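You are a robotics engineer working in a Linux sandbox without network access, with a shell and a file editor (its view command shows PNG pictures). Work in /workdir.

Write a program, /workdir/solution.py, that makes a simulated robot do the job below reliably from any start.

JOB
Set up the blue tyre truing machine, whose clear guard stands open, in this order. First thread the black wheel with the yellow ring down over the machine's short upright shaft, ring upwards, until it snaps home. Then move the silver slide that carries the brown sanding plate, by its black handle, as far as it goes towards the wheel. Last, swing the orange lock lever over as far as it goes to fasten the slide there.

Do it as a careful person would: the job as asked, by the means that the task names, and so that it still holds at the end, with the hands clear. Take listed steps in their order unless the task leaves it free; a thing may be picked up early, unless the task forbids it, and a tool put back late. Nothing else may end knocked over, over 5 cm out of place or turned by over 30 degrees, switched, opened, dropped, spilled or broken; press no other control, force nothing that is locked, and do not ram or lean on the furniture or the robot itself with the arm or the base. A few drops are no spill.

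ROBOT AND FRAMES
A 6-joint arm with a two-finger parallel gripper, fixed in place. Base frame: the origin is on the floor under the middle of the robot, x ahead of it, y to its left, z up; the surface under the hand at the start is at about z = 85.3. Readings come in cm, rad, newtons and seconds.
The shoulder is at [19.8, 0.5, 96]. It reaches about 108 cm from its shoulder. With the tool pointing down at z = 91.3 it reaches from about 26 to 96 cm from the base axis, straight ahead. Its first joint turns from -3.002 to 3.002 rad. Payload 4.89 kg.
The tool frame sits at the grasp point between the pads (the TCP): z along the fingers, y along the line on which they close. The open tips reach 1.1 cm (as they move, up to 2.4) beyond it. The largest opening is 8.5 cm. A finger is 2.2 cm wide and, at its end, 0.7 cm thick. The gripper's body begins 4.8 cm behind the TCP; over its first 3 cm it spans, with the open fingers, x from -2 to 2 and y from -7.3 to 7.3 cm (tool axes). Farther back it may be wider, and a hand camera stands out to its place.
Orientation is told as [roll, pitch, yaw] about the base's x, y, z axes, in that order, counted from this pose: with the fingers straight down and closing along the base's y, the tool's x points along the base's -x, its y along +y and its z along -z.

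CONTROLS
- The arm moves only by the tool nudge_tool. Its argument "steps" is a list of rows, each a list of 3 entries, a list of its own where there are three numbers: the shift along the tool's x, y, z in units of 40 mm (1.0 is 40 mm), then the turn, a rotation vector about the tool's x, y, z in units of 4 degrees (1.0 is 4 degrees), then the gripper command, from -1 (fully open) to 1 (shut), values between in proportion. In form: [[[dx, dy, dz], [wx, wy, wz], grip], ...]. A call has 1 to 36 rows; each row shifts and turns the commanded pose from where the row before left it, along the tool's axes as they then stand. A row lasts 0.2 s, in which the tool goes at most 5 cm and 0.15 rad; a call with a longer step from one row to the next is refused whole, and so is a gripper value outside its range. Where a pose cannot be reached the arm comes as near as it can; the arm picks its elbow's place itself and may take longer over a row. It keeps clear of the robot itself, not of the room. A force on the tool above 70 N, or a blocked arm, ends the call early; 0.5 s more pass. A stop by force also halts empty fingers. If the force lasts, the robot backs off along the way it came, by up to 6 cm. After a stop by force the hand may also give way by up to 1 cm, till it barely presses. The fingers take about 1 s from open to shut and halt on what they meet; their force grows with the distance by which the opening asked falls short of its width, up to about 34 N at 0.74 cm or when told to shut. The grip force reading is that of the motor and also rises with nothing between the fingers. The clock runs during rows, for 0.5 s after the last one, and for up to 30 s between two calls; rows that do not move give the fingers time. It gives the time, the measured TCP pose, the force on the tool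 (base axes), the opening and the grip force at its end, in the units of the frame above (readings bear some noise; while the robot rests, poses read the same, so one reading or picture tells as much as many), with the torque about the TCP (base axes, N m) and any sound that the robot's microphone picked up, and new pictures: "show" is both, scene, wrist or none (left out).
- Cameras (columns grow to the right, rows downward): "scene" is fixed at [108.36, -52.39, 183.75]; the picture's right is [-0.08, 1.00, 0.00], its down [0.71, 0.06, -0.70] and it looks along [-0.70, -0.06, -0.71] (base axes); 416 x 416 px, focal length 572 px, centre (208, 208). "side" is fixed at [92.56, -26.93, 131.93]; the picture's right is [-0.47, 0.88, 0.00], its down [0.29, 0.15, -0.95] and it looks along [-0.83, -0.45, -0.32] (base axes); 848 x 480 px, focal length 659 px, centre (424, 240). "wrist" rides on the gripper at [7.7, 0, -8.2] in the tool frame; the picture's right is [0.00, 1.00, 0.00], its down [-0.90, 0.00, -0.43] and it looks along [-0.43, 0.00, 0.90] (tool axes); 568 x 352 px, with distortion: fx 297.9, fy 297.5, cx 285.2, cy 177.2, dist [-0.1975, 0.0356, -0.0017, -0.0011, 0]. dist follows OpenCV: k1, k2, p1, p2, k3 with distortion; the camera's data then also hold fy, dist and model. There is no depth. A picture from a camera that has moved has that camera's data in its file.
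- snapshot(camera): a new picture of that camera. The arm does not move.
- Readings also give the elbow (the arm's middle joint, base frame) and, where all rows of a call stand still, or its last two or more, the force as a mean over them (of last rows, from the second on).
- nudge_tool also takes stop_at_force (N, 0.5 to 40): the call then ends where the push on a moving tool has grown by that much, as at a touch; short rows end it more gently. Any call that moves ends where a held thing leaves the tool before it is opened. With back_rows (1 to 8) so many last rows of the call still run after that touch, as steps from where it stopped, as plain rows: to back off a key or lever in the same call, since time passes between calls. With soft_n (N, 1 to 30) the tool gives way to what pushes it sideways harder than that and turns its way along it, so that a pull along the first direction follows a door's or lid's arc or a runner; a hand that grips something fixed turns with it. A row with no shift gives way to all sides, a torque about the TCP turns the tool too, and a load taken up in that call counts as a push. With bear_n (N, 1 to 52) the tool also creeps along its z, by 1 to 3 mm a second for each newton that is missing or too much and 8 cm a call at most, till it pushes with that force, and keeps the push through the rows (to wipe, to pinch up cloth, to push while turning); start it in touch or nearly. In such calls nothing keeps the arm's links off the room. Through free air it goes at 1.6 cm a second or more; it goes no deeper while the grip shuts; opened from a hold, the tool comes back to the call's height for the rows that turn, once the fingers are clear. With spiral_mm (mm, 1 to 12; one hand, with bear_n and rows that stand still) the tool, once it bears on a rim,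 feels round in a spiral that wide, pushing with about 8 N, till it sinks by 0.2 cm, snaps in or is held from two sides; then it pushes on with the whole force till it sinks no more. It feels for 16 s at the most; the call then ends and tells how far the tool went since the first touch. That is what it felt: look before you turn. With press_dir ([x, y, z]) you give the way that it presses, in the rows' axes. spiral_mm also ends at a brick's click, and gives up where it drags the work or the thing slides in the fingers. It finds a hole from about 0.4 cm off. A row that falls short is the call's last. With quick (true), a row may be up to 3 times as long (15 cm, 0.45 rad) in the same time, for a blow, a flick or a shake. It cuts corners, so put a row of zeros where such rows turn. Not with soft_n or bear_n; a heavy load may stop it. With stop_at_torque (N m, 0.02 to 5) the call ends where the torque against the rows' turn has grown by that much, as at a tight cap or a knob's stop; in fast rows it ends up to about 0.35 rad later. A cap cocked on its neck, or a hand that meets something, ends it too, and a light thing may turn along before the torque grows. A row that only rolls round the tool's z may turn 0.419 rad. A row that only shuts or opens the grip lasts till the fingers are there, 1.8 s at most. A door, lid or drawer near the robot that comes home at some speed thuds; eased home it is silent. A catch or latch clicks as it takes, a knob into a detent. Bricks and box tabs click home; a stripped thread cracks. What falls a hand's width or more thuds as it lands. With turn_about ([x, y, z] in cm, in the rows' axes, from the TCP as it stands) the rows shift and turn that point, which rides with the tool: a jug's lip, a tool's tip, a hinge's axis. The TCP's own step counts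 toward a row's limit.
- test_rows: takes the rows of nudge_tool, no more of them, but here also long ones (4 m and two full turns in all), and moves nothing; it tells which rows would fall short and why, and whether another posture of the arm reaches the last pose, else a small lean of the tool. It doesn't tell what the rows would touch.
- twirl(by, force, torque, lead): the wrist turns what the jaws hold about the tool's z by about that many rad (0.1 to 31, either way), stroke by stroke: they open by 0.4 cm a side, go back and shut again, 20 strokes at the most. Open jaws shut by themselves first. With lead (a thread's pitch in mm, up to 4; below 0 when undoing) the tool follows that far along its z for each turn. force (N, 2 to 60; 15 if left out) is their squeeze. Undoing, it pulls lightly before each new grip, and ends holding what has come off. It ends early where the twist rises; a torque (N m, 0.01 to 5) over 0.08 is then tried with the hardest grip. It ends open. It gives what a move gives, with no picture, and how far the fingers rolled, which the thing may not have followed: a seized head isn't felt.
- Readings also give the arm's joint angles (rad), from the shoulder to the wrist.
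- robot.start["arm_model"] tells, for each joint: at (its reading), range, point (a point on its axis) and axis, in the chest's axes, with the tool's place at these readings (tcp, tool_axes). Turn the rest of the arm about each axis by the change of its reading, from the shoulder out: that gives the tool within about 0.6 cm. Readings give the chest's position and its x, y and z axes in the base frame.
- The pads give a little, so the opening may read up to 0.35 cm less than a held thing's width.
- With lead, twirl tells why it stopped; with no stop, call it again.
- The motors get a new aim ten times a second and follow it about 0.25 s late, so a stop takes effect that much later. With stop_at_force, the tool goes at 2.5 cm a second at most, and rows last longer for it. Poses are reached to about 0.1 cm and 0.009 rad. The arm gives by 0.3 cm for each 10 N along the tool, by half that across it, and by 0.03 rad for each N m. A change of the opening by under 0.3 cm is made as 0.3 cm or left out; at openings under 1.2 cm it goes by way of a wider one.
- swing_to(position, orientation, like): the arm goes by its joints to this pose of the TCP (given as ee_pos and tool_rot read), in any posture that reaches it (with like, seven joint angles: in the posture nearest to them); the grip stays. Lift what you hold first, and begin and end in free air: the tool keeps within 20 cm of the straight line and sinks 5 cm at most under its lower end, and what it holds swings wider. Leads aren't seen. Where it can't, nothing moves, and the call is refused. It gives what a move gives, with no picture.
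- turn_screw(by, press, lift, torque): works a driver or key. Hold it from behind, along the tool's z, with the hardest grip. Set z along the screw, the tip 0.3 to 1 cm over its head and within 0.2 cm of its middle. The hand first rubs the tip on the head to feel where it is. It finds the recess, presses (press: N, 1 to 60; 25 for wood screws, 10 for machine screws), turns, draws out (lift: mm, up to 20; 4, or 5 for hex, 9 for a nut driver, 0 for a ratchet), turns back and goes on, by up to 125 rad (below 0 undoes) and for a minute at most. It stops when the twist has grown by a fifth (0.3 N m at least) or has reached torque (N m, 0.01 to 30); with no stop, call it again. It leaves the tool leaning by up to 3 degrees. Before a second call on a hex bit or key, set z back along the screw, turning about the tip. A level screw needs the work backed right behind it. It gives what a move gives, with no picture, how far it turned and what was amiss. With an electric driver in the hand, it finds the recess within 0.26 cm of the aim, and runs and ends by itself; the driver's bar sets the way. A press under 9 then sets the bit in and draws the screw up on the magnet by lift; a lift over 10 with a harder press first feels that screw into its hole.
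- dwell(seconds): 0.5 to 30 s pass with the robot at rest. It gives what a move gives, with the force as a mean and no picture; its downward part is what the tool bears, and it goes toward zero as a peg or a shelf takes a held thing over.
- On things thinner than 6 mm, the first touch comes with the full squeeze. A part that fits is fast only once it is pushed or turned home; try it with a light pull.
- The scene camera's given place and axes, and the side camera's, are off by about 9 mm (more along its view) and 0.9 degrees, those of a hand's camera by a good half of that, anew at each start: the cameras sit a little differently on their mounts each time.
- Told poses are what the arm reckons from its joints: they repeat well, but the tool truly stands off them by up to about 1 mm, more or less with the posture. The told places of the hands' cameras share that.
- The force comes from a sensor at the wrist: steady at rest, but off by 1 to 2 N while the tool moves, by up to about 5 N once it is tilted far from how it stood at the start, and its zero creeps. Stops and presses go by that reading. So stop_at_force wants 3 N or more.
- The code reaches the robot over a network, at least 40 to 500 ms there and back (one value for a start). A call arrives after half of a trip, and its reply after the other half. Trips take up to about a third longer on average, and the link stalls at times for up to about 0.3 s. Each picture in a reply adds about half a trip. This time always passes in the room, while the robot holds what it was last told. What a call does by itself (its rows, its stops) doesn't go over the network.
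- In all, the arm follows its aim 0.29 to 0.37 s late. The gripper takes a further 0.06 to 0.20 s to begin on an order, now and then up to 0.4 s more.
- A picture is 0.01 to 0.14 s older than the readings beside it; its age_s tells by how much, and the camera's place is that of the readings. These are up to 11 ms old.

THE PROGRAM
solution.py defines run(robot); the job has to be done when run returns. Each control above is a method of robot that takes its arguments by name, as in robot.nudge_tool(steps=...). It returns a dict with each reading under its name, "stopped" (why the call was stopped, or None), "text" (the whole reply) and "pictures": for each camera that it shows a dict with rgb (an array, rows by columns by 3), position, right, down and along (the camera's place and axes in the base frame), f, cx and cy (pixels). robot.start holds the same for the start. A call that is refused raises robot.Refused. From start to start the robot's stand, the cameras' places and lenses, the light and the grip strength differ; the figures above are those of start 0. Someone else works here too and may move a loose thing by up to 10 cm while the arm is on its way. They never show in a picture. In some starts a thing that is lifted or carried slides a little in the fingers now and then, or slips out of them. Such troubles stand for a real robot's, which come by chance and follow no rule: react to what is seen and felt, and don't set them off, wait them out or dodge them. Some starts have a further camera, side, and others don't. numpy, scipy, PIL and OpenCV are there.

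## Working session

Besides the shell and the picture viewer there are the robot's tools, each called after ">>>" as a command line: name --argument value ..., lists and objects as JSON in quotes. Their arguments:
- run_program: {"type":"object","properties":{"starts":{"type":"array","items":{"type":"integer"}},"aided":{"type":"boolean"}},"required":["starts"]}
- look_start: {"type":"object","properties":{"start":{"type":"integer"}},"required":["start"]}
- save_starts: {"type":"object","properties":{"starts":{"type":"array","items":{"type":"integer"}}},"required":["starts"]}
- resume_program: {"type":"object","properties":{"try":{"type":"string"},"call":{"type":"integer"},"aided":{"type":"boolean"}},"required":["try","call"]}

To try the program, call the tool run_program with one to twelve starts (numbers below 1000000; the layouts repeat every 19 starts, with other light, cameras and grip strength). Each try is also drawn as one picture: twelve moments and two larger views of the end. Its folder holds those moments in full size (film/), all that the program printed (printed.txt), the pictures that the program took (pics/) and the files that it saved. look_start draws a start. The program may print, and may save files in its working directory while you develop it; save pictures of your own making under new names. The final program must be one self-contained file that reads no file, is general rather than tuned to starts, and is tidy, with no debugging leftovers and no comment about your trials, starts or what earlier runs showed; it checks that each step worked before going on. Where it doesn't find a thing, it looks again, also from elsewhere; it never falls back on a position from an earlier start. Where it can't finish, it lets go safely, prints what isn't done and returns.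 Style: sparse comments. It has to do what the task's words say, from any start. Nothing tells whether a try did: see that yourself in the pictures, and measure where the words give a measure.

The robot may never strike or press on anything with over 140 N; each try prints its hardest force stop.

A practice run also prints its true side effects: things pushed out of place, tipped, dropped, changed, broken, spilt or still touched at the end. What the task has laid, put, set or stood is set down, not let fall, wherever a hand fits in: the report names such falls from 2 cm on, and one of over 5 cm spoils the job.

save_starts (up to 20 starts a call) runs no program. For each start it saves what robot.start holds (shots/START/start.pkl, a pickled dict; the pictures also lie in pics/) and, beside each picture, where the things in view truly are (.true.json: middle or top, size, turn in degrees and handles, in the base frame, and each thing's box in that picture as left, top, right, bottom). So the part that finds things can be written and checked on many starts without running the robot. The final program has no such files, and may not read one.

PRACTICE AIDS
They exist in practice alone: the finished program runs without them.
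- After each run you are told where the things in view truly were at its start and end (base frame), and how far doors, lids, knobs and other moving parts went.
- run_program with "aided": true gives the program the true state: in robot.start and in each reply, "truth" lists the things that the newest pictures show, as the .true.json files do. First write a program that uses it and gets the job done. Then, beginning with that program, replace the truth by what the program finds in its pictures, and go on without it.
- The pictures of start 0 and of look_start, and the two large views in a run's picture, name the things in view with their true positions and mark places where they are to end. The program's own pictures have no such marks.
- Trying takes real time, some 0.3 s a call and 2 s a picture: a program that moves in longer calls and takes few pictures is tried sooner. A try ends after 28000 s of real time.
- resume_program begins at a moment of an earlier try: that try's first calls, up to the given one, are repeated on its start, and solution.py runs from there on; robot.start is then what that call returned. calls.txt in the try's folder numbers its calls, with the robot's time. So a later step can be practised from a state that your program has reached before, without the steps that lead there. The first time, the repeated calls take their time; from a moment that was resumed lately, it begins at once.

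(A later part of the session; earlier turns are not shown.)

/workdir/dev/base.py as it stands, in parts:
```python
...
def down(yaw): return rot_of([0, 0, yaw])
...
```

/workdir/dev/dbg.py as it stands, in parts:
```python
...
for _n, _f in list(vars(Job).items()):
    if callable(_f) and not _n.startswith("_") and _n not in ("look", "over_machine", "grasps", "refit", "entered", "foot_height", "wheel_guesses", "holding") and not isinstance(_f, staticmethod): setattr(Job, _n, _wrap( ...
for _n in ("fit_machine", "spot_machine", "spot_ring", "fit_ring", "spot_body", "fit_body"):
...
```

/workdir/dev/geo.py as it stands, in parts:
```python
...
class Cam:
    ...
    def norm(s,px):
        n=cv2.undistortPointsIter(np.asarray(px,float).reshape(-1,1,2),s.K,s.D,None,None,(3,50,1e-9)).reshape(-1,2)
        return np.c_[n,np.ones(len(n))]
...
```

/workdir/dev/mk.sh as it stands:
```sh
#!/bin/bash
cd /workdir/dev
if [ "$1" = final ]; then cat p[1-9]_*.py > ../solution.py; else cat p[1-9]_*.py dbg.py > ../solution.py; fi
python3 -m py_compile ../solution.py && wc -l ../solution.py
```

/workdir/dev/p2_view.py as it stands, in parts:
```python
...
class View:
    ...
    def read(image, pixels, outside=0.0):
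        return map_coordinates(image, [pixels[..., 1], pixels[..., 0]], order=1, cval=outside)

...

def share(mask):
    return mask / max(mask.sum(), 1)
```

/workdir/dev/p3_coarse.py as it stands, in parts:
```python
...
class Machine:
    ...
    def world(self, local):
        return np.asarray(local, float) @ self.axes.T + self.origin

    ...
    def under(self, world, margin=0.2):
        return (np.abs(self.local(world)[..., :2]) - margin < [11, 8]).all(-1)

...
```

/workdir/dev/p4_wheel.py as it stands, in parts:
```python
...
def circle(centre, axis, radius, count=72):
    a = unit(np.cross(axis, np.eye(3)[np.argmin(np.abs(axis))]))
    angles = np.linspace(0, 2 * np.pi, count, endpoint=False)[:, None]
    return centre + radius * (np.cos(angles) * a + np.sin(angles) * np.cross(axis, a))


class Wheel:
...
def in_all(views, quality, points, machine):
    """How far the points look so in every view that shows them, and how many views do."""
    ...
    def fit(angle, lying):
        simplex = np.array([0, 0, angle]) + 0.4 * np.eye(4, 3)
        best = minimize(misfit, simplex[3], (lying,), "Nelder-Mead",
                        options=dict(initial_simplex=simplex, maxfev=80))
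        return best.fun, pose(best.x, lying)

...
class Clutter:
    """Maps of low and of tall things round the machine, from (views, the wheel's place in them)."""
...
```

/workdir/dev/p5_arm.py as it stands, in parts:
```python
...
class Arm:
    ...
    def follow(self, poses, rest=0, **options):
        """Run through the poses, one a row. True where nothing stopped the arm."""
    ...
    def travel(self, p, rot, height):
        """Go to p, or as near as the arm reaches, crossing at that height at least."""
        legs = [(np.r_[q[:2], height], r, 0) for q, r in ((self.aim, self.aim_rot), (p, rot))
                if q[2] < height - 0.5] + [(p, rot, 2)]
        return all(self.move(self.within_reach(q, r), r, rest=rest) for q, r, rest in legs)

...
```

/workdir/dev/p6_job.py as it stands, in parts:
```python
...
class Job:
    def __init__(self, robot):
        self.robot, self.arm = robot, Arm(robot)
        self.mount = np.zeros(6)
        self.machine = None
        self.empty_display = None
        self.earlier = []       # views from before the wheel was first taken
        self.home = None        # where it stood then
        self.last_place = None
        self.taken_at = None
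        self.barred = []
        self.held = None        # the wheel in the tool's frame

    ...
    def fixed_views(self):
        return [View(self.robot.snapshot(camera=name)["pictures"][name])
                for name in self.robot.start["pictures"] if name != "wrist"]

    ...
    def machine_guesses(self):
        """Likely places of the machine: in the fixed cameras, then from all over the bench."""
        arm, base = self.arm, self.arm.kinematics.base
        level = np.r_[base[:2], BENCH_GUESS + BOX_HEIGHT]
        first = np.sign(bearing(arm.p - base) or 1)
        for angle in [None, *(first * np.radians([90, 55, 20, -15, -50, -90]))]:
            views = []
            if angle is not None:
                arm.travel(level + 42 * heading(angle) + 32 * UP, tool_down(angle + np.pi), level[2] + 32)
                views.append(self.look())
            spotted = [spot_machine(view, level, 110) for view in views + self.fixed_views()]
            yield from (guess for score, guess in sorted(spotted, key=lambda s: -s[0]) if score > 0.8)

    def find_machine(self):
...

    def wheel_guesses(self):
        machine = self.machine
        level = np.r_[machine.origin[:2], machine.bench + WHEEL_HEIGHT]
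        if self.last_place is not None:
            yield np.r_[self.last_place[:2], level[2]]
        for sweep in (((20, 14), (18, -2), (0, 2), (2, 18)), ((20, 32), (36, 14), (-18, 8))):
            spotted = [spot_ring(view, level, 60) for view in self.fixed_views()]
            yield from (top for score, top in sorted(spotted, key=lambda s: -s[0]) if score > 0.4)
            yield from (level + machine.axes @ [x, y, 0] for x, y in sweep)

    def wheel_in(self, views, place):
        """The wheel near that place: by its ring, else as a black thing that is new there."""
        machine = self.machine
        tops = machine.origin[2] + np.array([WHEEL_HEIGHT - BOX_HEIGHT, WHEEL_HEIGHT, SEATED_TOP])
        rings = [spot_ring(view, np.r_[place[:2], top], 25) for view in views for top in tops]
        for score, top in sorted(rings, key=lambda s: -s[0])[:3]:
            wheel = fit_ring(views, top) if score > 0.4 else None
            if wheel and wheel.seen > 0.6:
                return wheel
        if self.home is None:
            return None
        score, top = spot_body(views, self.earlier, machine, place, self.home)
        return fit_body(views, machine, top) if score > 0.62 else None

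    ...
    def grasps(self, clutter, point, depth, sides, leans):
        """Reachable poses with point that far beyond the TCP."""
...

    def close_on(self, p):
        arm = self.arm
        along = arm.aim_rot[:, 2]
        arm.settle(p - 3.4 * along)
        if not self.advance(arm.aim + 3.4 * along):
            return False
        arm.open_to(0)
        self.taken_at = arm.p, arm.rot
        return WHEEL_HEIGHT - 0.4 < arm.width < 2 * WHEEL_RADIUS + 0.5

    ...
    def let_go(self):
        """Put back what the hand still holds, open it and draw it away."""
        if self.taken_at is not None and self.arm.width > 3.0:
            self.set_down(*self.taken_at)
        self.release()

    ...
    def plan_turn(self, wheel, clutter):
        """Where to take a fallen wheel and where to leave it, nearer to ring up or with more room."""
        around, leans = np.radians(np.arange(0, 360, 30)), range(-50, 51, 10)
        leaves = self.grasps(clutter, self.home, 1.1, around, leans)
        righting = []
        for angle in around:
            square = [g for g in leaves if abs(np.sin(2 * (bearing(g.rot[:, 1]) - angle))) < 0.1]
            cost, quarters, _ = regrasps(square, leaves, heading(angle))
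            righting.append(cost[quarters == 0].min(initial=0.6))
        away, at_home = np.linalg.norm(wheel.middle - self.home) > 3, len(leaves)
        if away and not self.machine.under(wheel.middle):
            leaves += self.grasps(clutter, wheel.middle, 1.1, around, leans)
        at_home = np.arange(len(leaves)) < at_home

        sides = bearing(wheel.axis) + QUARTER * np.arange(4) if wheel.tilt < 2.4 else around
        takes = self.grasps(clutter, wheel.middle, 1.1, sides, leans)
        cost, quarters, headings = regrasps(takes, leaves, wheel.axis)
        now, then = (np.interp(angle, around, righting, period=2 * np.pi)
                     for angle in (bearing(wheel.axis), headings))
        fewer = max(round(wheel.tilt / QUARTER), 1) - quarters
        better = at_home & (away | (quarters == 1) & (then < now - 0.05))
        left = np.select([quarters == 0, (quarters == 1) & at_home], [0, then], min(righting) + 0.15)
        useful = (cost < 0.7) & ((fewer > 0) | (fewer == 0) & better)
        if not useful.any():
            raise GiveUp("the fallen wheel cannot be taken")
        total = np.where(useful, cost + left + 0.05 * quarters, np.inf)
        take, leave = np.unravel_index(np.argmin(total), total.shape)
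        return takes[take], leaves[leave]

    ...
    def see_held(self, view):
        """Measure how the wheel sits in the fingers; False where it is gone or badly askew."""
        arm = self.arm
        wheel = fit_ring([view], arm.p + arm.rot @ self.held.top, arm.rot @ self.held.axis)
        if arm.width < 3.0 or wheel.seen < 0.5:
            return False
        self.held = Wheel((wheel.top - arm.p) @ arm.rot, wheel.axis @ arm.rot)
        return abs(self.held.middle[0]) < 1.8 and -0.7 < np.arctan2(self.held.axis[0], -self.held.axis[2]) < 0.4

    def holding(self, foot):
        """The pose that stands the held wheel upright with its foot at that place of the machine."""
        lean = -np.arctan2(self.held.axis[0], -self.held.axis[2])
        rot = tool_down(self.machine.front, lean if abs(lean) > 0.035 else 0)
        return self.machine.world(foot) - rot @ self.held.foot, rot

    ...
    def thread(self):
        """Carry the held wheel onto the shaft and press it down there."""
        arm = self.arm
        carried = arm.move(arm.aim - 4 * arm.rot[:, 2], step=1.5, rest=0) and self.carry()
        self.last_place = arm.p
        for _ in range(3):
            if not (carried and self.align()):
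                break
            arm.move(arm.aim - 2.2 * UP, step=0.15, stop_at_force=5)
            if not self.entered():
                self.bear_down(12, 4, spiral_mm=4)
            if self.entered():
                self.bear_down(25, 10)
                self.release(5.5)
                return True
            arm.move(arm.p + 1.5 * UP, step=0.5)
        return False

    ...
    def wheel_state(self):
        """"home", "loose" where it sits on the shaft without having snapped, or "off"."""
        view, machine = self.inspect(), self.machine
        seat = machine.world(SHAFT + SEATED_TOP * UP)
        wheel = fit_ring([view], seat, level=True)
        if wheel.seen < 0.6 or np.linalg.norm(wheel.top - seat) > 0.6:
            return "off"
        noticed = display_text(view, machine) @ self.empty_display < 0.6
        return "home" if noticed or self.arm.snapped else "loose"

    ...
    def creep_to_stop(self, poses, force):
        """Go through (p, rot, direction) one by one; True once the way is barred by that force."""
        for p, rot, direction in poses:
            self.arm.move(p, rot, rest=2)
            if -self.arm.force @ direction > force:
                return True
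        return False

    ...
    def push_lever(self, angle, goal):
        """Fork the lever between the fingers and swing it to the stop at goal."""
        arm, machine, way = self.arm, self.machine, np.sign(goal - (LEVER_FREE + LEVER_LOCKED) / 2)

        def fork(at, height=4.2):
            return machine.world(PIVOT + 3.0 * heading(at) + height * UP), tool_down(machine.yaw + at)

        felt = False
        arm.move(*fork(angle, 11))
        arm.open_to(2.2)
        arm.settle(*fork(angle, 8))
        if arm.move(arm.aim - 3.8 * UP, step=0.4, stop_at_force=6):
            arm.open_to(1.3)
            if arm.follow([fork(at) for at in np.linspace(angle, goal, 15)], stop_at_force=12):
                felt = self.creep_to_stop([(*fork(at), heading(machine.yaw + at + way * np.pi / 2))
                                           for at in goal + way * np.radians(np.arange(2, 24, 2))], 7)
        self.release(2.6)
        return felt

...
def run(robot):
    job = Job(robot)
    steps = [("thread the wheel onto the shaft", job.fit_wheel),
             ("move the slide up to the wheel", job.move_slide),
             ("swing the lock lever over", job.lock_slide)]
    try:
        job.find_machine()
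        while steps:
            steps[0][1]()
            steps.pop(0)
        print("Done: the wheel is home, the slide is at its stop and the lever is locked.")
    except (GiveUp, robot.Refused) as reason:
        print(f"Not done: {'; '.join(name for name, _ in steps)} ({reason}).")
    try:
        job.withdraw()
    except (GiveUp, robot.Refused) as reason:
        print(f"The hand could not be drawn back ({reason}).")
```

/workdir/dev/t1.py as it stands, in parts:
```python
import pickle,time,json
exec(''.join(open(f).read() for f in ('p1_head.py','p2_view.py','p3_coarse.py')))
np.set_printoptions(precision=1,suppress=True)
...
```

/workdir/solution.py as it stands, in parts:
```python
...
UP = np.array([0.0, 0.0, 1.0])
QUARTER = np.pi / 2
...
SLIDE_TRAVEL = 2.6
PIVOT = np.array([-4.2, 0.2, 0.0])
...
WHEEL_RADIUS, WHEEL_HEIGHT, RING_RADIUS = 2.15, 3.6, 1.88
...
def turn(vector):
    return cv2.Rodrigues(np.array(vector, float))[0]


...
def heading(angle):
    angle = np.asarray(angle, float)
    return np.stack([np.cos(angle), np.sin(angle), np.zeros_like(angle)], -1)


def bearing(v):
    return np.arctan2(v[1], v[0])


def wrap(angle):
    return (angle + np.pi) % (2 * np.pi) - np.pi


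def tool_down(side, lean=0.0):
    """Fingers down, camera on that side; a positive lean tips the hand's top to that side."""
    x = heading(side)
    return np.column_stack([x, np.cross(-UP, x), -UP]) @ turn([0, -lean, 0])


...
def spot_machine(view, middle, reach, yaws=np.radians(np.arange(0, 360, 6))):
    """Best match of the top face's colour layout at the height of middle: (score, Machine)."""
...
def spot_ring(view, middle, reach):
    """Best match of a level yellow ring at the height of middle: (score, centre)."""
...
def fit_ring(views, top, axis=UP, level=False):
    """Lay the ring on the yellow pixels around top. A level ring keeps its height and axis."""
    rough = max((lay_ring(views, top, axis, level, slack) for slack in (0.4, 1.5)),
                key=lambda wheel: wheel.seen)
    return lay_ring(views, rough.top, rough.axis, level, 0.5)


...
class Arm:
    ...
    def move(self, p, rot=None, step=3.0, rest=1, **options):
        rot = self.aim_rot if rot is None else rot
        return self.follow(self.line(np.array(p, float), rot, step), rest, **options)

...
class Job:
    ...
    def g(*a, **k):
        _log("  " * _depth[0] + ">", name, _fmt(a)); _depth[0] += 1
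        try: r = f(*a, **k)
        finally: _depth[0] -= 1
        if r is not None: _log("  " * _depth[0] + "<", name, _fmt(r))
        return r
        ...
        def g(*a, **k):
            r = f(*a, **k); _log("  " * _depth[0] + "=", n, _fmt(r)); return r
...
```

>>> run_program --starts '[25,26,27]' --aided true

```text
start 25: the program ran to its end; ended at 162 s after 99 calls; force stops 0; side effects: none; picture: runs/025_start25/film.png
truly, at the start (base frame, cm): truer arbor middle [26.5, -74.6, 93.8], turned to 0.0 degrees (shut 0.0, open 360.0); truer feed slide middle [20.7, -68.8, 93.8], slid to 0.0 (shut 0.0, open 2.6); truer feed lock lever middle [21.3, -65.7, 94.2], turned to 0.0 degrees (shut 0.0, open 70.0); tyre warmer lid middle [15.5, -45.3, 93.4], turned to -0.0 degrees (shut 0.0, open 105.0); warmer heat dial middle [19.4, -35.5, 92.5], turned to 0.0 degrees (shut 0.0, open 140.0); tyre warmer plug middle [-9.6, -66.2, 94.2], turned 135.0 degrees; tyre warmer middle [17.7, -43.1, 88.9], turned 135.0 degrees; sprung abrasive plate middle [23.1, -71.2, 95.8], slid to -0.0 (shut 0.0, open 0.3); tyre warmer cord middle [-0.8, -58.3, 86.1]; tyre truer plug middle [1.7, -77.5, 94.2], turned 135.0 degrees; truer guard middle [19.0, -81.7, 96.5], turned to 105.0 degrees (shut 0.0, open 105.0); tyre truer middle [24.7, -70.0, 90.9], turned 135.0 degrees; tyre truer cord middle [7.3, -74.7, 86.7]
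truly, at the end (base frame, cm): truer arbor middle [26.5, -74.6, 93.8], turned to 1.1 degrees (shut 0.0, open 360.0); truer feed slide middle [22.5, -70.6, 93.8], slid to 2.59 (shut 0.0, open 2.6); truer feed lock lever middle [22.8, -66.0, 94.2], turned to 70.0 degrees (shut 0.0, open 70.0); sprung abrasive plate middle [24.9, -73.0, 95.8], slid to 0.06 (shut 0.0, open 0.3); yellow-ringed rear wheel middle [26.5, -74.6, 95.7], turned -138.0 degrees; truer guard middle [19.1, -81.6, 96.8], turned to 102.7 degrees (shut 0.0, open 105.0); tyre truer middle [24.8, -70.0, 90.9], turned 135.0 degrees; truer power switch middle [34.7, -71.4, 92.4], slid to 0.0 (shut 0.0, open 1.0); tyre truer plug middle [1.7, -77.5, 94.2], turned 135.0 degrees; tyre truer cord middle [7.3, -74.7, 86.7]; tyre warmer lid middle [15.5, -45.3, 93.4], turned to -0.0 degrees (shut 0.0, open 105.0); tyre warmer plug middle [-9.6, -66.2, 94.2], turned 135.0 degrees; tyre warmer cord middle [-0.8, -58.3, 86.1]; hex driver middle [42.5, -51.7, 93.8], turned 135.0 degrees; tyre warmer middle [17.7, -43.1, 88.9], turned 135.0 degrees; blue-ringed rear wheel middle [46.0, -67.9, 87.1], turned -175.0 degrees
truly, parts that move: truer arbor turns from 0 (shut) to 360 (open) degrees: 0 at the start, 0 to 1.1 on the way, 1.1 at the end; truer feed slide slides from 0 (shut) to 26 (open) mm: 0 at the start, 0 to 26 on the way, 25.9 at the end; truer feed lock lever turns from 0 (shut) to 70 (open) degrees: 0 at the start, 0 to 70 on the way, 70 at the end; tyre warmer lid turns from 0 (shut) to 105 (open) degrees: -0 at the start, -0 to -0 on the way, -0 at the end; warmer heat dial turns from 0 (shut) to 140 (open) degrees: 0 at the start, 0 to 0 on the way, 0 at the end; sprung abrasive plate slides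 from 0 (shut) to 3 (open) mm: -0 at the start, -0 to 0.7 on the way, 0.6 at the end; truer guard turns from 0 (shut) to 105 (open) degrees: 105 at the start, 101.7 to 105 on the way, 102.7 at the end; truer power switch slides from 0 (shut) to 10 (open) mm: 0 at the start, 0 to 0 on the way, 0 at the end
{'shift': {'thread': [-7, -7, 10], 'move_slide': [5, -8, -10], 'lock_slide': [2, 0, 0]}, 'start': 25}
saw ([20.0, 17.0, -4.6], 2, 115) true [([19.9, 17.0, -4.5], 0)]
Done: the wheel is home, the slide is at its stop and the lever is locked.

start 26: the program ran to its end; ended at 192 s after 123 calls; force stops 0; side effects: none; picture: runs/025_start26/film.png
truly, at the start (base frame, cm): truer arbor middle [33.6, -74.6, 93.8], turned to 0.0 degrees (shut 0.0, open 360.0); truer feed slide middle [27.7, -68.8, 93.8], slid to 0.0 (shut 0.0, open 2.6); truer feed lock lever middle [28.4, -65.7, 94.2], turned to 0.0 degrees (shut 0.0, open 70.0); tyre warmer plug middle [-2.6, -66.2, 94.2], turned 135.0 degrees; tyre warmer lid middle [22.6, -45.3, 93.4], turned to -0.0 degrees (shut 0.0, open 105.0); tyre warmer cord middle [6.3, -58.3, 86.1]; tyre truer plug middle [8.8, -77.5, 94.2], turned 135.0 degrees; warmer heat dial middle [26.4, -35.5, 92.5], turned to 0.0 degrees (shut 0.0, open 140.0); tyre warmer middle [24.7, -43.1, 88.9], turned 135.0 degrees
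truly, at the end (base frame, cm): truer arbor middle [33.6, -74.6, 93.8], turned to 1.2 degrees (shut 0.0, open 360.0); truer feed slide middle [29.6, -70.6, 93.8], slid to 2.59 (shut 0.0, open 2.6); truer feed lock lever middle [29.9, -66.0, 94.2], turned to 70.0 degrees (shut 0.0, open 70.0); sprung abrasive plate middle [32.0, -73.0, 95.8], slid to 0.06 (shut 0.0, open 0.3); yellow-ringed rear wheel middle [33.6, -74.6, 95.7], turned -139.0 degrees; truer guard middle [26.0, -81.7, 96.5], turned to 105.0 degrees (shut 0.0, open 105.0); tyre truer middle [31.8, -70.0, 90.9], turned 135.0 degrees; truer power switch middle [41.7, -71.4, 92.4], slid to 0.0 (shut 0.0, open 1.0); tyre truer plug middle [8.8, -77.5, 94.2], turned 135.0 degrees; tyre truer cord middle [14.3, -74.7, 86.7]; tyre warmer lid middle [22.6, -45.3, 93.4], turned to -0.0 degrees (shut 0.0, open 105.0); tyre warmer plug middle [-2.6, -66.2, 94.2], turned 135.0 degrees; tyre warmer cord middle [6.3, -58.3, 86.1]; tyre warmer middle [24.7, -43.1, 88.9], turned 135.0 degrees; hex driver middle [49.6, -51.7, 93.8], turned 135.0 degrees; blue-ringed rear wheel middle [53.0, -67.9, 87.1], turned -175.0 degrees
truly, parts that move: truer arbor turns from 0 (shut) to 360 (open) degrees: 0 at the start, 0 to 1.2 on the way, 1.2 at the end; truer feed slide slides from 0 (shut) to 26 (open) mm: 0 at the start, 0 to 26 on the way, 25.9 at the end; truer feed lock lever turns from 0 (shut) to 70 (open) degrees: 0 at the start, 0 to 70 on the way, 70 at the end; tyre warmer lid turns from 0 (shut) to 105 (open) degrees: -0 at the start, -0 to -0 on the way, -0 at the end; warmer heat dial turns from 0 (shut) to 140 (open) degrees: 0 at the start, 0 to 0 on the way, 0 at the end; sprung abrasive plate slides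 from 0 (shut) to 3 (open) mm: -0 at the start, -0 to 0.7 on the way, 0.6 at the end; truer power switch slides from 0 (shut) to 10 (open) mm: 0 at the start, 0 to 0 on the way, 0 at the end; truer guard turns from 0 (shut) to 105 (open) degrees: 105 at the start, 105 to 105 on the way, 105 at the end
{'shift': {'fit_wheel': [8, 5, 0], 'push_handle': [1.5, 1, 0], 'push_lever': [-1, 1.5, 0]}, 'slid': [1, 1.2, 15], 'start': 26}
saw ([12.2, 11.9, -4.6], 4, 125) true [([12.1, 12.0, -4.5], 0)]
Done: the wheel is home, the slide is at its stop and the lever is locked.

start 27: the program ran to its end; ended at 291 s after 154 calls; force stops 0; side effects: none; picture: runs/025_start27/film.png
truly, at the start (base frame, cm): truer arbor middle [30.1, -71.1, 93.8], turned to 0.0 degrees (shut 0.0, open 360.0); truer feed slide middle [24.2, -65.2, 93.8], slid to 0.0 (shut 0.0, open 2.6); truer feed lock lever middle [24.9, -62.2, 94.2], turned to 0.0 degrees (shut 0.0, open 70.0); tyre warmer lid middle [19.0, -41.8, 93.4], turned to -0.0 degrees (shut 0.0, open 105.0); warmer heat dial middle [22.9, -32.0, 92.5], turned to 0.0 degrees (shut 0.0, open 140.0); tyre warmer middle [21.2, -39.6, 88.9], turned 135.0 degrees; sprung abrasive plate middle [26.7, -67.7, 95.8], slid to -0.0 (shut 0.0, open 0.3); hex driver middle [46.0, -48.2, 93.8], turned 135.0 degrees; tyre truer middle [28.3, -66.5, 90.9], turned 135.0 degrees; truer power switch middle [38.2, -67.9, 92.4], slid to 0.0 (shut 0.0, open 1.0); hex driver middle [48.6, -50.7, 93.8], turned 135.0 degrees; sponge middle [46.0, -38.9, 86.9]; tyre warmer cord middle [2.7, -54.7, 86.1]; truer guard middle [22.5, -78.2, 96.5], turned to 105.0 degrees (shut 0.0, open 105.0); tyre warmer plug middle [-6.1, -62.7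, 94.2], turned 135.0 degrees; hex driver middle [51.1, -53.2, 93.8], turned 135.0 degrees
truly, at the end (base frame, cm): truer arbor middle [30.1, -71.1, 93.8], turned to 1.2 degrees (shut 0.0, open 360.0); truer feed slide middle [26.0, -67.1, 93.8], slid to 2.59 (shut 0.0, open 2.6); truer feed lock lever middle [26.4, -62.5, 94.2], turned to 70.0 degrees (shut 0.0, open 70.0); sprung abrasive plate middle [28.5, -69.5, 95.8], slid to 0.06 (shut 0.0, open 0.3); yellow-ringed rear wheel middle [30.1, -71.1, 95.7], turned -167.0 degrees; truer guard middle [22.5, -78.2, 96.5], turned to 105.0 degrees (shut 0.0, open 105.0); tyre truer middle [28.3, -66.5, 90.9], turned 135.0 degrees; truer power switch middle [38.2, -67.9, 92.4], slid to 0.0 (shut 0.0, open 1.0); tyre truer plug middle [5.2, -74.0, 94.2], turned 135.0 degrees; tyre truer cord middle [10.8, -71.1, 86.7]; tyre warmer lid middle [19.0, -41.8, 93.4], turned to -0.0 degrees (shut 0.0, open 105.0); tyre warmer plug middle [-6.1, -62.7, 94.2], turned 135.0 degrees; tyre warmer cord middle [2.7, -54.7, 86.1]; hex driver middle [46.0, -48.2, 93.8], turned 135.0 degrees; tyre warmer middle [21.2, -39.6, 88.9], turned 135.0 degrees; blue-ringed rear wheel middle [49.5, -64.3, 87.1], turned -175.0 degrees
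truly, parts that move: truer arbor turns from 0 (shut) to 360 (open) degrees: 0 at the start, 0 to 1.2 on the way, 1.2 at the end; truer feed slide slides from 0 (shut) to 26 (open) mm: 0 at the start, 0 to 26 on the way, 25.9 at the end; truer feed lock lever turns from 0 (shut) to 70 (open) degrees: 0 at the start, 0 to 70 on the way, 70 at the end; tyre warmer lid turns from 0 (shut) to 105 (open) degrees: -0 at the start, -0 to -0 on the way, -0 at the end; warmer heat dial turns from 0 (shut) to 140 (open) degrees: 0 at the start, 0 to 0 on the way, 0 at the end; sprung abrasive plate slides from 0 (shut) to 3 (open) mm: -0 at the start, -0 to 0.7 on the way, 0.6 at the end; truer power switch slides from 0 (shut) to 10 (open) mm: 0 at the start, 0 to 0 on the way, 0 at the end; truer guard turns from 0 (shut) to 105 (open) degrees: 105 at the start, 105 to 105 on the way, 105 at the end
{'shift': {'thread': [2, 0, 0], 'push_handle': [-6, 3, 0], 'push_lever': [5, 5, 0]}, 'slid': [-0.8, -1.2, -15], 'start': 27}
saw ([20.1, 16.9, -4.7], 2, 150) true [([20.1, 16.9, -4.5], 0)]
Done: the wheel is home, the slide is at its stop and the lever is locked.
```

```bash
cd /workdir/dev; python3 - <<'E'
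def sub(f,a,b):
    s=open(f).read(); assert s.count(a)==1,(f,a,s.count(a)); open(f,'w').write(s.replace(a,b))
J='p6_job.py'
sub(J,'''    def wheel_guesses(self):
        machine = self.machine
        level = np.r_[machine.origin[:2], machine.bench + WHEEL_HEIGHT]
        if self.last_place is not None:
            yield np.r_[self.last_place[:2], level[2]]
        for sweep in (((20, 14), (18, -2), (0, 2), (2, 18)), ((20, 32), (36, 14), (-18, 8))):
            spotted = [spot_ring(view, level, 60) for view in self.fixed_views()]
            yield from (top for score, top in sorted(spotted, key=lambda s: -s[0]) if score > 0.4)
            yield from (level + machine.axes @ [x, y, 0] for x, y in sweep)
''','''    def wheel_guesses(self):
        """Places to look at: where it last was, rings in the fixed cameras, then all round."""
        machine = self.machine
        level = np.r_[machine.origin[:2], machine.bench + WHEEL_HEIGHT]
        centre = level
        if self.last_place is not None:
            centre = np.r_[self.last_place[:2], level[2]]
            yield centre
        sweep = [level + machine.axes @ [x, y, 0] for x, y in product((-18, 0, 18, 36), (0, 16, 32))]
        sweep.sort(key=lambda place: np.linalg.norm(place - centre))
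        for first in range(0, len(sweep), 4):
            yield from best_first([spot_ring(view, level, 60) for view in self.fixed_views()], 0.4)
            yield from sweep[first:first + 4]
''')
sub(J,'''            spotted = [spot_machine(view, level, 110) for view in views + self.fixed_views()]
            yield from (guess for score, guess in sorted(spotted, key=lambda s: -s[0]) if score > 0.8)
''','''            views += self.fixed_views()
            yield from best_first([spot_machine(view, level, 110) for view in views], 0.8)
''')
sub(J,'''        for score, top in sorted(rings, key=lambda s: -s[0])[:3]:
            wheel = fit_ring(views, top) if score > 0.4 else None
            if wheel and wheel.seen > 0.6:
''','''        for top in best_first(rings, 0.4)[:3]:
            wheel = fit_ring(views, top)
            if wheel.seen > 0.6:
''')
sub('p2_view.py','''def share(mask):
    return mask / max(mask.sum(), 1)
''','''def share(mask):
    return mask / max(mask.sum(), 1)


def best_first(matches, least):
    return [found for score, found in sorted(matches, key=lambda m: -m[0]) if score > least]
''')
sub(J,'''        if self.taken_at is not None and self.arm.width > 3.0:''','''        if self.taken_at is not None and self.holds():''')
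sub(J,'''    def close_on(self, p):''','''    def holds(self):
        return WHEEL_HEIGHT - 0.6 < self.arm.width < 2 * WHEEL_RADIUS + 0.5

    def close_on(self, p):''')
sub(J,'return WHEEL_HEIGHT - 0.4 < arm.width < 2 * WHEEL_RADIUS + 0.5','return self.holds()')
sub(J,'''        if arm.width < 3.0 or wheel.seen < 0.5:''','''        if not self.holds() or wheel.seen < 0.5:''')
sub(J,'''        return abs(self.held.middle[0]) < 1.8 and -0.7 < np.arctan2(self.held.axis[0], -self.held.axis[2]) < 0.4
''','''        return abs(self.held.middle[0]) < 1.8 and -0.4 < self.upright_lean() < 0.7

    def upright_lean(self):
        return -np.arctan2(self.held.axis[0], -self.held.axis[2])
''')
sub(J,'''        lean = -np.arctan2(self.held.axis[0], -self.held.axis[2])
''','''        lean = self.upright_lean()
''')
sub(J,'''            arm.move(arm.aim - 2.2 * UP, step=0.15, stop_at_force=5)
''','''            arm.move(arm.aim - 2.2 * UP, step=0.15, stop_at_force=5)
            if not self.holds():
                break
''')
sub(J,'''        """"home", "loose" where it sits on the shaft without having snapped, or "off"."""''','''        """Whether the wheel is home, loose on the shaft without having snapped, or off it."""''')
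s=open('dbg.py').read().replace('"holding"','"holding", "holds", "upright_lean"'); open('dbg.py','w').write(s)
E
./mk.sh final; awk 'length>100 {print FILENAME":"FNR": "length": "$0}' p[1-6]_*.py; python3 -m pyflakes ../solution.py; python3 -m pycodestyle --version
```

```text
1205 ../solution.py
p2_view.py:79: 102:         return np.maximum(np.clip((0.65 - grey / ground) / 0.2, 0, 1), self.yellow).astype(np.float32)
p3_coarse.py:32: 101:     x0, y0, width, height = cv2.boundingRect(cv2.dilate(painted.astype(np.uint8), np.ones((41, 41))))
p4_wheel.py:104: 103:     before = in_all(earlier, "solid", grid, machine)[0] * (np.linalg.norm(grid - vacated, axis=-1) > 4)
p4_wheel.py:114: 102:     evidence = {lying: [(view.black if lying else view.solid) - 0.5 * (1 if on_box else 1 - view.blue)
p4_wheel.py:125: 104:         rims = np.vstack([circle(end, wheel.axis, WHEEL_RADIUS, 24) for end in (wheel.top, wheel.foot)])
p4_wheel.py:142: 105:     wheel = min((fit(angle, True) for angle in np.radians(np.arange(0, 180, 30))), key=lambda f: f[0])[1]
p5_arm.py:28: 101:         return np.vstack([np.linspace((elbow + first) / 2, first, 4), np.linspace(first, second, 3)])
p5_arm.py:100: 103:         count = max(np.linalg.norm(p - self.aim) / step, np.hypot(np.linalg.norm(swing), twist) / 0.13)
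p5_arm.py:102: 102:         return [(self.aim + s * (p - self.aim), self.aim_rot @ turn(s * swing) @ turn(s * twist * UP))
p6_job.py:38: 106:                 arm.travel(level + 42 * heading(angle) + 32 * UP, tool_down(angle + np.pi), level[2] + 32)
p6_job.py:127: 101:         sweep = [level + machine.axes @ [x, y, 0] for x, y in product((-18, 0, 18, 36), (0, 16, 32))]
p6_job.py:159: 104:                     return wheel, Clutter(self.machine, [(views, wheel.middle), (self.earlier, before)])
p6_job.py:233: 104:         _, p, rot = min(choices, key=lambda g: g.cost + 0.004 * abs(wrap(bearing(g.rot[:, 0]) - front)))
p6_job.py:247: 102:         """Where to take a fallen wheel and where to leave it, nearer to ring up or with more room."""
p6_job.py:267: 101:         left = np.select([quarters == 0, (quarters == 1) & at_home], [0, then], min(righting) + 0.15)
p6_job.py:296: 101:         """The pose that stands the held wheel upright with its foot at that place of the machine."""
p6_job.py:329: 104:         self.arm.follow([], rest=rows, bear_n=force, press_dir=(-UP @ self.arm.rot).tolist(), **options)
p6_job.py:405: 105:             arm.move(arm.aim + max(SLIDE_TRAVEL - offset - 0.5, 0) * forward, step=0.3, stop_at_force=12)
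p6_job.py:425: 102:             return machine.world(PIVOT + 3.0 * heading(at) + height * UP), tool_down(machine.yaw + at)
p6_job.py:435: 102:                                            for at in goal + way * np.radians(np.arange(2, 24, 2))], 7)
python3.13: No module named pyflakes
python3.13: No module named pycodestyle
```

```bash
cd /workdir/dev; python3 - <<'E'
def sub(f,a,b):
    s=open(f).read(); assert s.count(a)==1,(f,a,s.count(a)); open(f,'w').write(s.replace(a,b))
sub('p2_view.py','''        return np.maximum(np.clip((0.65 - grey / ground) / 0.2, 0, 1), self.yellow).astype(np.float32)''',
'''        darker = np.clip((0.65 - grey / ground) / 0.2, 0, 1)
        return np.maximum(darker, self.yellow).astype(np.float32)''')
sub('p3_coarse.py','''    x0, y0, width, height = cv2.boundingRect(cv2.dilate(painted.astype(np.uint8), np.ones((41, 41))))''',
'''    region = cv2.dilate(painted.astype(np.uint8), np.ones((41, 41)))
    x0, y0, width, height = cv2.boundingRect(region)''')
W='p4_wheel.py'
sub(W,'''    before = in_all(earlier, "solid", grid, machine)[0] * (np.linalg.norm(grid - vacated, axis=-1) > 4)''',
'''    before = in_all(earlier, "solid", grid, machine)[0]
    before *= np.linalg.norm(grid - vacated, axis=-1) > 4''')
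sub(W,'''    evidence = {lying: [(view.black if lying else view.solid) - 0.5 * (1 if on_box else 1 - view.blue)
                        for view in views] for lying in (False, True)}''',
'''    grounds = [0.5 if on_box else 0.5 * (1 - view.blue) for view in views]
    evidence = {lying: [(view.black if lying else view.solid) - ground
                        for view, ground in zip(views, grounds)] for lying in (False, True)}''')
sub(W,'''        rims = np.vstack([circle(end, wheel.axis, WHEEL_RADIUS, 24) for end in (wheel.top, wheel.foot)])''',
'''        rims = np.vstack([circle(end, wheel.axis, WHEEL_RADIUS, 24)
                          for end in (wheel.top, wheel.foot)])''')
sub(W,'''    wheel = min((fit(angle, True) for angle in np.radians(np.arange(0, 180, 30))), key=lambda f: f[0])[1]''',
'''    fits = [fit(angle, True) for angle in np.radians(np.arange(0, 180, 30))]
    wheel = min(fits, key=lambda f: f[0])[1]''')
A='p5_arm.py'
sub(A,'''        return np.vstack([np.linspace((elbow + first) / 2, first, 4), np.linspace(first, second, 3)])''',
'''        return np.r_[np.linspace((elbow + first) / 2, first, 4), np.linspace(first, second, 3)]''')
sub(A,'''        count = max(np.linalg.norm(p - self.aim) / step, np.hypot(np.linalg.norm(swing), twist) / 0.13)
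        ramp = np.linspace(0, 1, int(count) + 2)[1:]
        return [(self.aim + s * (p - self.aim), self.aim_rot @ turn(s * swing) @ turn(s * twist * UP))
                for s in ramp]''',
'''        shift = p - self.aim
        count = max(np.linalg.norm(shift) / step, np.hypot(np.linalg.norm(swing), twist) / 0.13)
        return [(self.aim + s * shift, self.aim_rot @ turn(s * swing) @ turn(s * twist * UP))
                for s in np.linspace(0, 1, int(count) + 2)[1:]]''')
J='p6_job.py'
sub(J,'''                arm.travel(level + 42 * heading(angle) + 32 * UP, tool_down(angle + np.pi), level[2] + 32)''',
'''                p = level + 42 * heading(angle) + 32 * UP
                arm.travel(p, tool_down(angle + np.pi), p[2])''')
sub(J,'''        sweep = [level + machine.axes @ [x, y, 0] for x, y in product((-18, 0, 18, 36), (0, 16, 32))]''',
'''        sweep = [level + machine.axes @ q for q in product((-18, 0, 18, 36), (0, 16, 32), [0])]''')
sub(J,'''                    return wheel, Clutter(self.machine, [(views, wheel.middle), (self.earlier, before)])''',
'''                    sightings = [(views, wheel.middle), (self.earlier, before)]
                    return wheel, Clutter(self.machine, sightings)''')
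sub(J,'''        _, p, rot = min(choices, key=lambda g: g.cost + 0.004 * abs(wrap(bearing(g.rot[:, 0]) - front)))''',
'''        _, p, rot = min(choices,
                        key=lambda g: g.cost + 0.004 * abs(wrap(bearing(g.rot[:, 0]) - front)))''')
sub(J,'"""Where to take a fallen wheel and where to leave it, nearer to ring up or with more room."""','"""How to take a fallen wheel and to leave it nearer to ring up, or with more room."""')
sub(J,'''        left = np.select([quarters == 0, (quarters == 1) & at_home], [0, then], min(righting) + 0.15)''',
'''        left = np.where((quarters == 1) & at_home, then, min(righting) + 0.15) * (quarters > 0)''')
sub(J,'"""The pose that stands the held wheel upright with its foot at that place of the machine."""','"""The pose that stands the held wheel upright, its foot at that place of the machine."""')
sub(J,'''        self.arm.follow([], rest=rows, bear_n=force, press_dir=(-UP @ self.arm.rot).tolist(), **options)''',
'''        down = -UP @ self.arm.rot
        self.arm.follow([], rest=rows, bear_n=force, press_dir=down.tolist(), **options)''')
sub(J,'''            arm.move(arm.aim + max(SLIDE_TRAVEL - offset - 0.5, 0) * forward, step=0.3, stop_at_force=12)''',
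'''            free = max(SLIDE_TRAVEL - offset - 0.5, 0)
            arm.move(arm.aim + free * forward, step=0.3, stop_at_force=12)''')
sub(J,'''            return machine.world(PIVOT + 3.0 * heading(at) + height * UP), tool_down(machine.yaw + at)''',
'''            p = machine.world(PIVOT + 3.0 * heading(at) + height * UP)
            return p, tool_down(machine.yaw + at)''')
sub(J,'''                felt = self.creep_to_stop([(*fork(at), heading(machine.yaw + at + way * np.pi / 2))
                                           for at in goal + way * np.radians(np.arange(2, 24, 2))], 7)''',
'''                beyond = goal + way * np.radians(np.arange(2, 24, 2))
                felt = self.creep_to_stop([(*fork(at), heading(machine.yaw + at + way * QUARTER))
                                           for at in beyond], 7)''')
sub(J,'''        away, at_home = np.linalg.norm(wheel.middle - self.home) > 3, len(leaves)
        if away and not self.machine.under(wheel.middle):
            leaves += self.grasps(clutter, wheel.middle, 1.1, around, leans)
        at_home = np.arange(len(leaves)) < at_home
''','''        away, home_count = np.linalg.norm(wheel.middle - self.home) > 3, len(leaves)
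        if away and not self.machine.under(wheel.middle):
            leaves += self.grasps(clutter, wheel.middle, 1.1, around, leans)
        at_home = np.arange(len(leaves)) < home_count
''')
sub(J,'''        righting = []
''','''        righting = []           # for each heading: the cost of standing up a wheel that lies at home
''')
sub(J,"# for each heading: the cost of standing up a wheel that lies at home","# by heading: the cost of standing up a wheel that lies at home")
sub(J,'''        self.last_place = None
        self.taken_at = None
        self.barred = []
''','''        self.last_place = None
        self.taken_at = None    # the pose at which the fingers shut on it
        self.barred = []        # poses in which the arm was stopped
''')
E
./mk.sh final; awk 'length>100 {print FILENAME":"FNR": "length": "$0}' p[1-6]_*.py; sed -n '/^class Job/,$p' ../solution.py | sed -n '120,345p'
```

```text
1218 ../solution.py
        machine = self.machine
        level = np.r_[machine.origin[:2], machine.bench + WHEEL_HEIGHT]
        centre = level
        if self.last_place is not None:
            centre = np.r_[self.last_place[:2], level[2]]
            yield centre
        sweep = [level + machine.axes @ q for q in product((-18, 0, 18, 36), (0, 16, 32), [0])]
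        sweep.sort(key=lambda place: np.linalg.norm(place - centre))
        for first in range(0, len(sweep), 4):
            yield from best_first([spot_ring(view, level, 60) for view in self.fixed_views()], 0.4)
            yield from sweep[first:first + 4]

    def wheel_in(self, views, place):
        """The wheel near that place: by its ring, else as a black thing that is new there."""
        machine = self.machine
        tops = machine.origin[2] + np.array([WHEEL_HEIGHT - BOX_HEIGHT, WHEEL_HEIGHT, SEATED_TOP])
        rings = [spot_ring(view, np.r_[place[:2], top], 25) for view in views for top in tops]
        for top in best_first(rings, 0.4)[:3]:
            wheel = fit_ring(views, top)
            if wheel.seen > 0.6:
                return wheel
        if self.home is None:
            return None
        score, top = spot_body(views, self.earlier, machine, place, self.home)
        return fit_body(views, machine, top) if score > 0.62 else None

    def find_wheel(self):
        for place in self.wheel_guesses():
            for _ in range(3):
                views = self.survey(place)
                wheel = self.wheel_in(views, place)
                if self.home is None:
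                    self.earlier += views
                if wheel is None:
                    break
                if np.linalg.norm((wheel.middle - place)[:2]) < 6:
                    self.last_place = wheel.middle
                    before = wheel.middle if self.home is None else self.home
                    sightings = [(views, wheel.middle), (self.earlier, before)]
                    return wheel, Clutter(self.machine, sightings)
                place = wheel.middle
        raise GiveUp("the wheel was not found")

    def grasps(self, clutter, point, depth, sides, leans):
        """Reachable poses with point that far beyond the TCP."""
        kinematics, found = self.arm.kinematics, []
        for side, lean in product(sides, np.radians(leans)):
            rot = tool_down(side, lean)
            p = point - depth * rot[:, 2]
            joints = kinematics.solve(p, rot)
            if joints is None or not self.arm.reaches(p - 5 * rot[:, 2], rot):
                continue
            failures = sum(np.linalg.norm(p - q) < 8 and np.trace(rot.T @ r) > 2.7
                           for q, r in self.barred)
            cost = clutter.cost(p, rot, kinematics.wrist(joints))
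            found.append(Grasp(cost + 0.02 * abs(lean) + 0.15 * failures, p, rot))
        return found

    def advance(self, p, rot=None):
        """Feel the way to p; a pose that the arm is kept from is remembered."""
        arm = self.arm
        if arm.move(p, rot, step=0.45, rest=2, stop_at_force=6) and np.linalg.norm(arm.p - p) < 0.8:
            return True
        self.barred.append((arm.p, arm.rot))
        return False

    def hover(self, p, rot):
        arm, height = self.arm, self.machine.origin[2] + CROSSING
        above = p - rot[:, 2] * max(5, (height - p[2]) / -rot[2, 2])
        if not arm.reaches(above, rot):
            above = p - 5 * rot[:, 2]
        return arm.travel(above, rot, height) and self.advance(p - 5 * rot[:, 2], rot)

    def holds(self):
        return WHEEL_HEIGHT - 0.6 < self.arm.width < 2 * WHEEL_RADIUS + 0.5

    def close_on(self, p):
        arm = self.arm
        along = arm.aim_rot[:, 2]
        arm.settle(p - 3.4 * along)
        if not self.advance(arm.aim + 3.4 * along):
            return False
        arm.open_to(0)
        self.taken_at = arm.p, arm.rot
        return self.holds()

    def release(self, width=WHEEL_OPENING):
        arm = self.arm
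        arm.open_to(width)
        arm.forget_aim()
        arm.move(arm.aim - 6 * arm.rot[:, 2], step=1.5)
        self.taken_at = None

    def set_down(self, p, rot):
        arm = self.arm
        arm.move(arm.aim + 2 * UP)
        nearby = np.linalg.norm((p - arm.p)[:2]) < 3 and arm.rot[:, 1] @ rot[:, 1] > 0.95
        if (nearby or self.hover(p + 2 * UP, rot)) and self.advance(p + 2 * UP, rot):
            arm.move(p - 2 * UP, step=0.2, stop_at_force=4)
        self.last_place = arm.p

    def let_go(self):
        """Put back what the hand still holds, open it and draw it away."""
        if self.taken_at is not None and self.holds():
            self.set_down(*self.taken_at)
        self.release()

    def pick(self, wheel, clutter):
        arm, front = self.arm, self.machine.front
        choices = self.grasps(clutter, wheel.top - 0.5 * wheel.axis, 0,
                              front + np.radians(np.arange(0, 360, 15)), [0, 10, 20, 30])
        if not choices:
            raise GiveUp("the wheel is out of reach")
        _, p, rot = min(choices,
                        key=lambda g: g.cost + 0.004 * abs(wrap(bearing(g.rot[:, 0]) - front)))
        arm.open_to(WHEEL_OPENING)
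        if not self.hover(p, rot):
            return False
        now = fit_ring([self.look()], wheel.top, wheel.axis, level=True)
        if now.seen < 0.5 or np.linalg.norm(now.top - wheel.top) > 1.5:
            return False
        self.home = now.middle if self.home is None else self.home
        if not self.close_on(p + now.top - wheel.top):
            return False
        self.held = Wheel((now.top - arm.p) @ arm.rot, now.axis @ arm.rot)
        return self.see_held(self.look())

    def plan_turn(self, wheel, clutter):
        """How to take a fallen wheel and to leave it nearer to ring up, or with more room."""
        around, leans = np.radians(np.arange(0, 360, 30)), range(-50, 51, 10)
        leaves = self.grasps(clutter, self.home, 1.1, around, leans)
        righting = []           # by heading: the cost of standing up a wheel that lies at home
        for angle in around:
            square = [g for g in leaves if abs(np.sin(2 * (bearing(g.rot[:, 1]) - angle))) < 0.1]
            cost, quarters, _ = regrasps(square, leaves, heading(angle))
            righting.append(cost[quarters == 0].min(initial=0.6))
        away, home_count = np.linalg.norm(wheel.middle - self.home) > 3, len(leaves)
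        if away and not self.machine.under(wheel.middle):
            leaves += self.grasps(clutter, wheel.middle, 1.1, around, leans)
        at_home = np.arange(len(leaves)) < home_count

        sides = bearing(wheel.axis) + QUARTER * np.arange(4) if wheel.tilt < 2.4 else around
        takes = self.grasps(clutter, wheel.middle, 1.1, sides, leans)
        cost, quarters, headings = regrasps(takes, leaves, wheel.axis)
        now, then = (np.interp(angle, around, righting, period=2 * np.pi)
                     for angle in (bearing(wheel.axis), headings))
        fewer = max(round(wheel.tilt / QUARTER), 1) - quarters
        better = at_home & (away | (quarters == 1) & (then < now - 0.05))
        left = np.where((quarters == 1) & at_home, then, min(righting) + 0.15) * (quarters > 0)
        useful = (cost < 0.7) & ((fewer > 0) | (fewer == 0) & better)
        if not useful.any():
            raise GiveUp("the fallen wheel cannot be taken")
        total = np.where(useful, cost + left + 0.05 * quarters, np.inf)
        take, leave = np.unravel_index(np.argmin(total), total.shape)
        return takes[take], leaves[leave]

    def turn_over(self, wheel, clutter):
        take, leave = self.plan_turn(wheel, clutter)
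        self.arm.open_to(WHEEL_OPENING + 0.4)
        if self.hover(take.p, take.rot) and self.close_on(take.p):
            self.set_down(leave.p, leave.rot)
            self.taken_at = None
        self.let_go()

    def see_held(self, view):
        """Measure how the wheel sits in the fingers; False where it is gone or badly askew."""
        arm = self.arm
        wheel = fit_ring([view], arm.p + arm.rot @ self.held.top, arm.rot @ self.held.axis)
        if not self.holds() or wheel.seen < 0.5:
            return False
        self.held = Wheel((wheel.top - arm.p) @ arm.rot, wheel.axis @ arm.rot)
        return abs(self.held.middle[0]) < 1.8 and -0.4 < self.upright_lean() < 0.7

    def upright_lean(self):
        return -np.arctan2(self.held.axis[0], -self.held.axis[2])

    def holding(self, foot):
        """The pose that stands the held wheel upright, its foot at that place of the machine."""
        lean = self.upright_lean()
        rot = tool_down(self.machine.front, lean if abs(lean) > 0.035 else 0)
        return self.machine.world(foot) - rot @ self.held.foot, rot

    def carry(self):
        p, rot = self.holding(STAND_OFF)
        return self.arm.travel(p, rot, p[2])

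    def align(self):
        arm = self.arm
        for _ in range(7):
            view = self.look()
            if not self.see_held(view):
                return False
            if not self.refit(view):
                self.sight_machine(self.machine)
                self.carry()
                continue
            p, rot = self.holding(SHAFT + (SHAFT_TOP + 0.5) * UP)
            if (np.linalg.norm((p - arm.p)[:2]) < 0.1 and abs(p[2] - arm.p[2]) < 0.3
                    and np.linalg.norm(rotvec(arm.rot.T @ rot)) < 0.05):
                break
            arm.settle(p, rot)
        return self.foot_height() < SHAFT_TOP + 1

    def foot_height(self):
        return self.machine.local(self.arm.p + self.arm.rot @ self.held.foot)[2]

    def entered(self):
        return self.arm.snapped or self.foot_height() < SHAFT_TOP - 0.45

    def bear_down(self, force, rows, **options):
        down = -UP @ self.arm.rot
        self.arm.follow([], rest=rows, bear_n=force, press_dir=down.tolist(), **options)

    def thread(self):
        """Carry the held wheel onto the shaft and press it down there."""
        arm = self.arm
        carried = arm.move(arm.aim - 4 * arm.rot[:, 2], step=1.5, rest=0) and self.carry()
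        self.last_place = arm.p
        for _ in range(3):
            if not (carried and self.align()):
                break
            arm.move(arm.aim - 2.2 * UP, step=0.15, stop_at_force=5)
            if not self.holds():
                break
            if not self.entered():
                self.bear_down(12, 4, spiral_mm=4)
```

```bash
cd /workdir/dev; python3 - <<'E'
def sub(f,a,b):
    s=open(f).read(); assert s.count(a)==1,(f,a,s.count(a)); open(f,'w').write(s.replace(a,b))
J='p6_job.py'
sub(J,'''                    before = wheel.middle if self.home is None else self.home
                    sightings = [(views, wheel.middle), (self.earlier, before)]
''','''                    self.home = wheel.middle if self.home is None else self.home
                    sightings = [(views, wheel.middle), (self.earlier, self.home)]
''')
sub(J,'''        self.home = now.middle if self.home is None else self.home
''','')
sub(J,'''# views from before the wheel was first taken''','''# views up to the first sight of the wheel''')
sub(J,'''    except (GiveUp, robot.Refused) as reason:
        print(f"Not done''','''    except (GiveUp, robot.Refused, ValueError) as reason:
        print(f"Not done''')
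E
./mk.sh final; cp ../solution.py sol_v3.py; python3 - <<'E'
import ast,re
s=open('/workdir/solution.py').read(); t=ast.parse(s)
names=[n.name for n in ast.walk(t) if isinstance(n,(ast.FunctionDef,ast.ClassDef))]+[a.asname or a.name for n in t.body if isinstance(n,(ast.Import,ast.ImportFrom)) for a in n.names]+re.findall(r'\b[A-Z_]{3,}\b',s)
print([n for n in set(names) if len(re.findall(r'\b'+n+r'\b',s))<2])
E
```

```text
1217 ../solution.py
['run', 'TCP', 'MORPH_CLOSE', 'BORDER_CONSTANT', 'MORPH_ELLIPSE']
```

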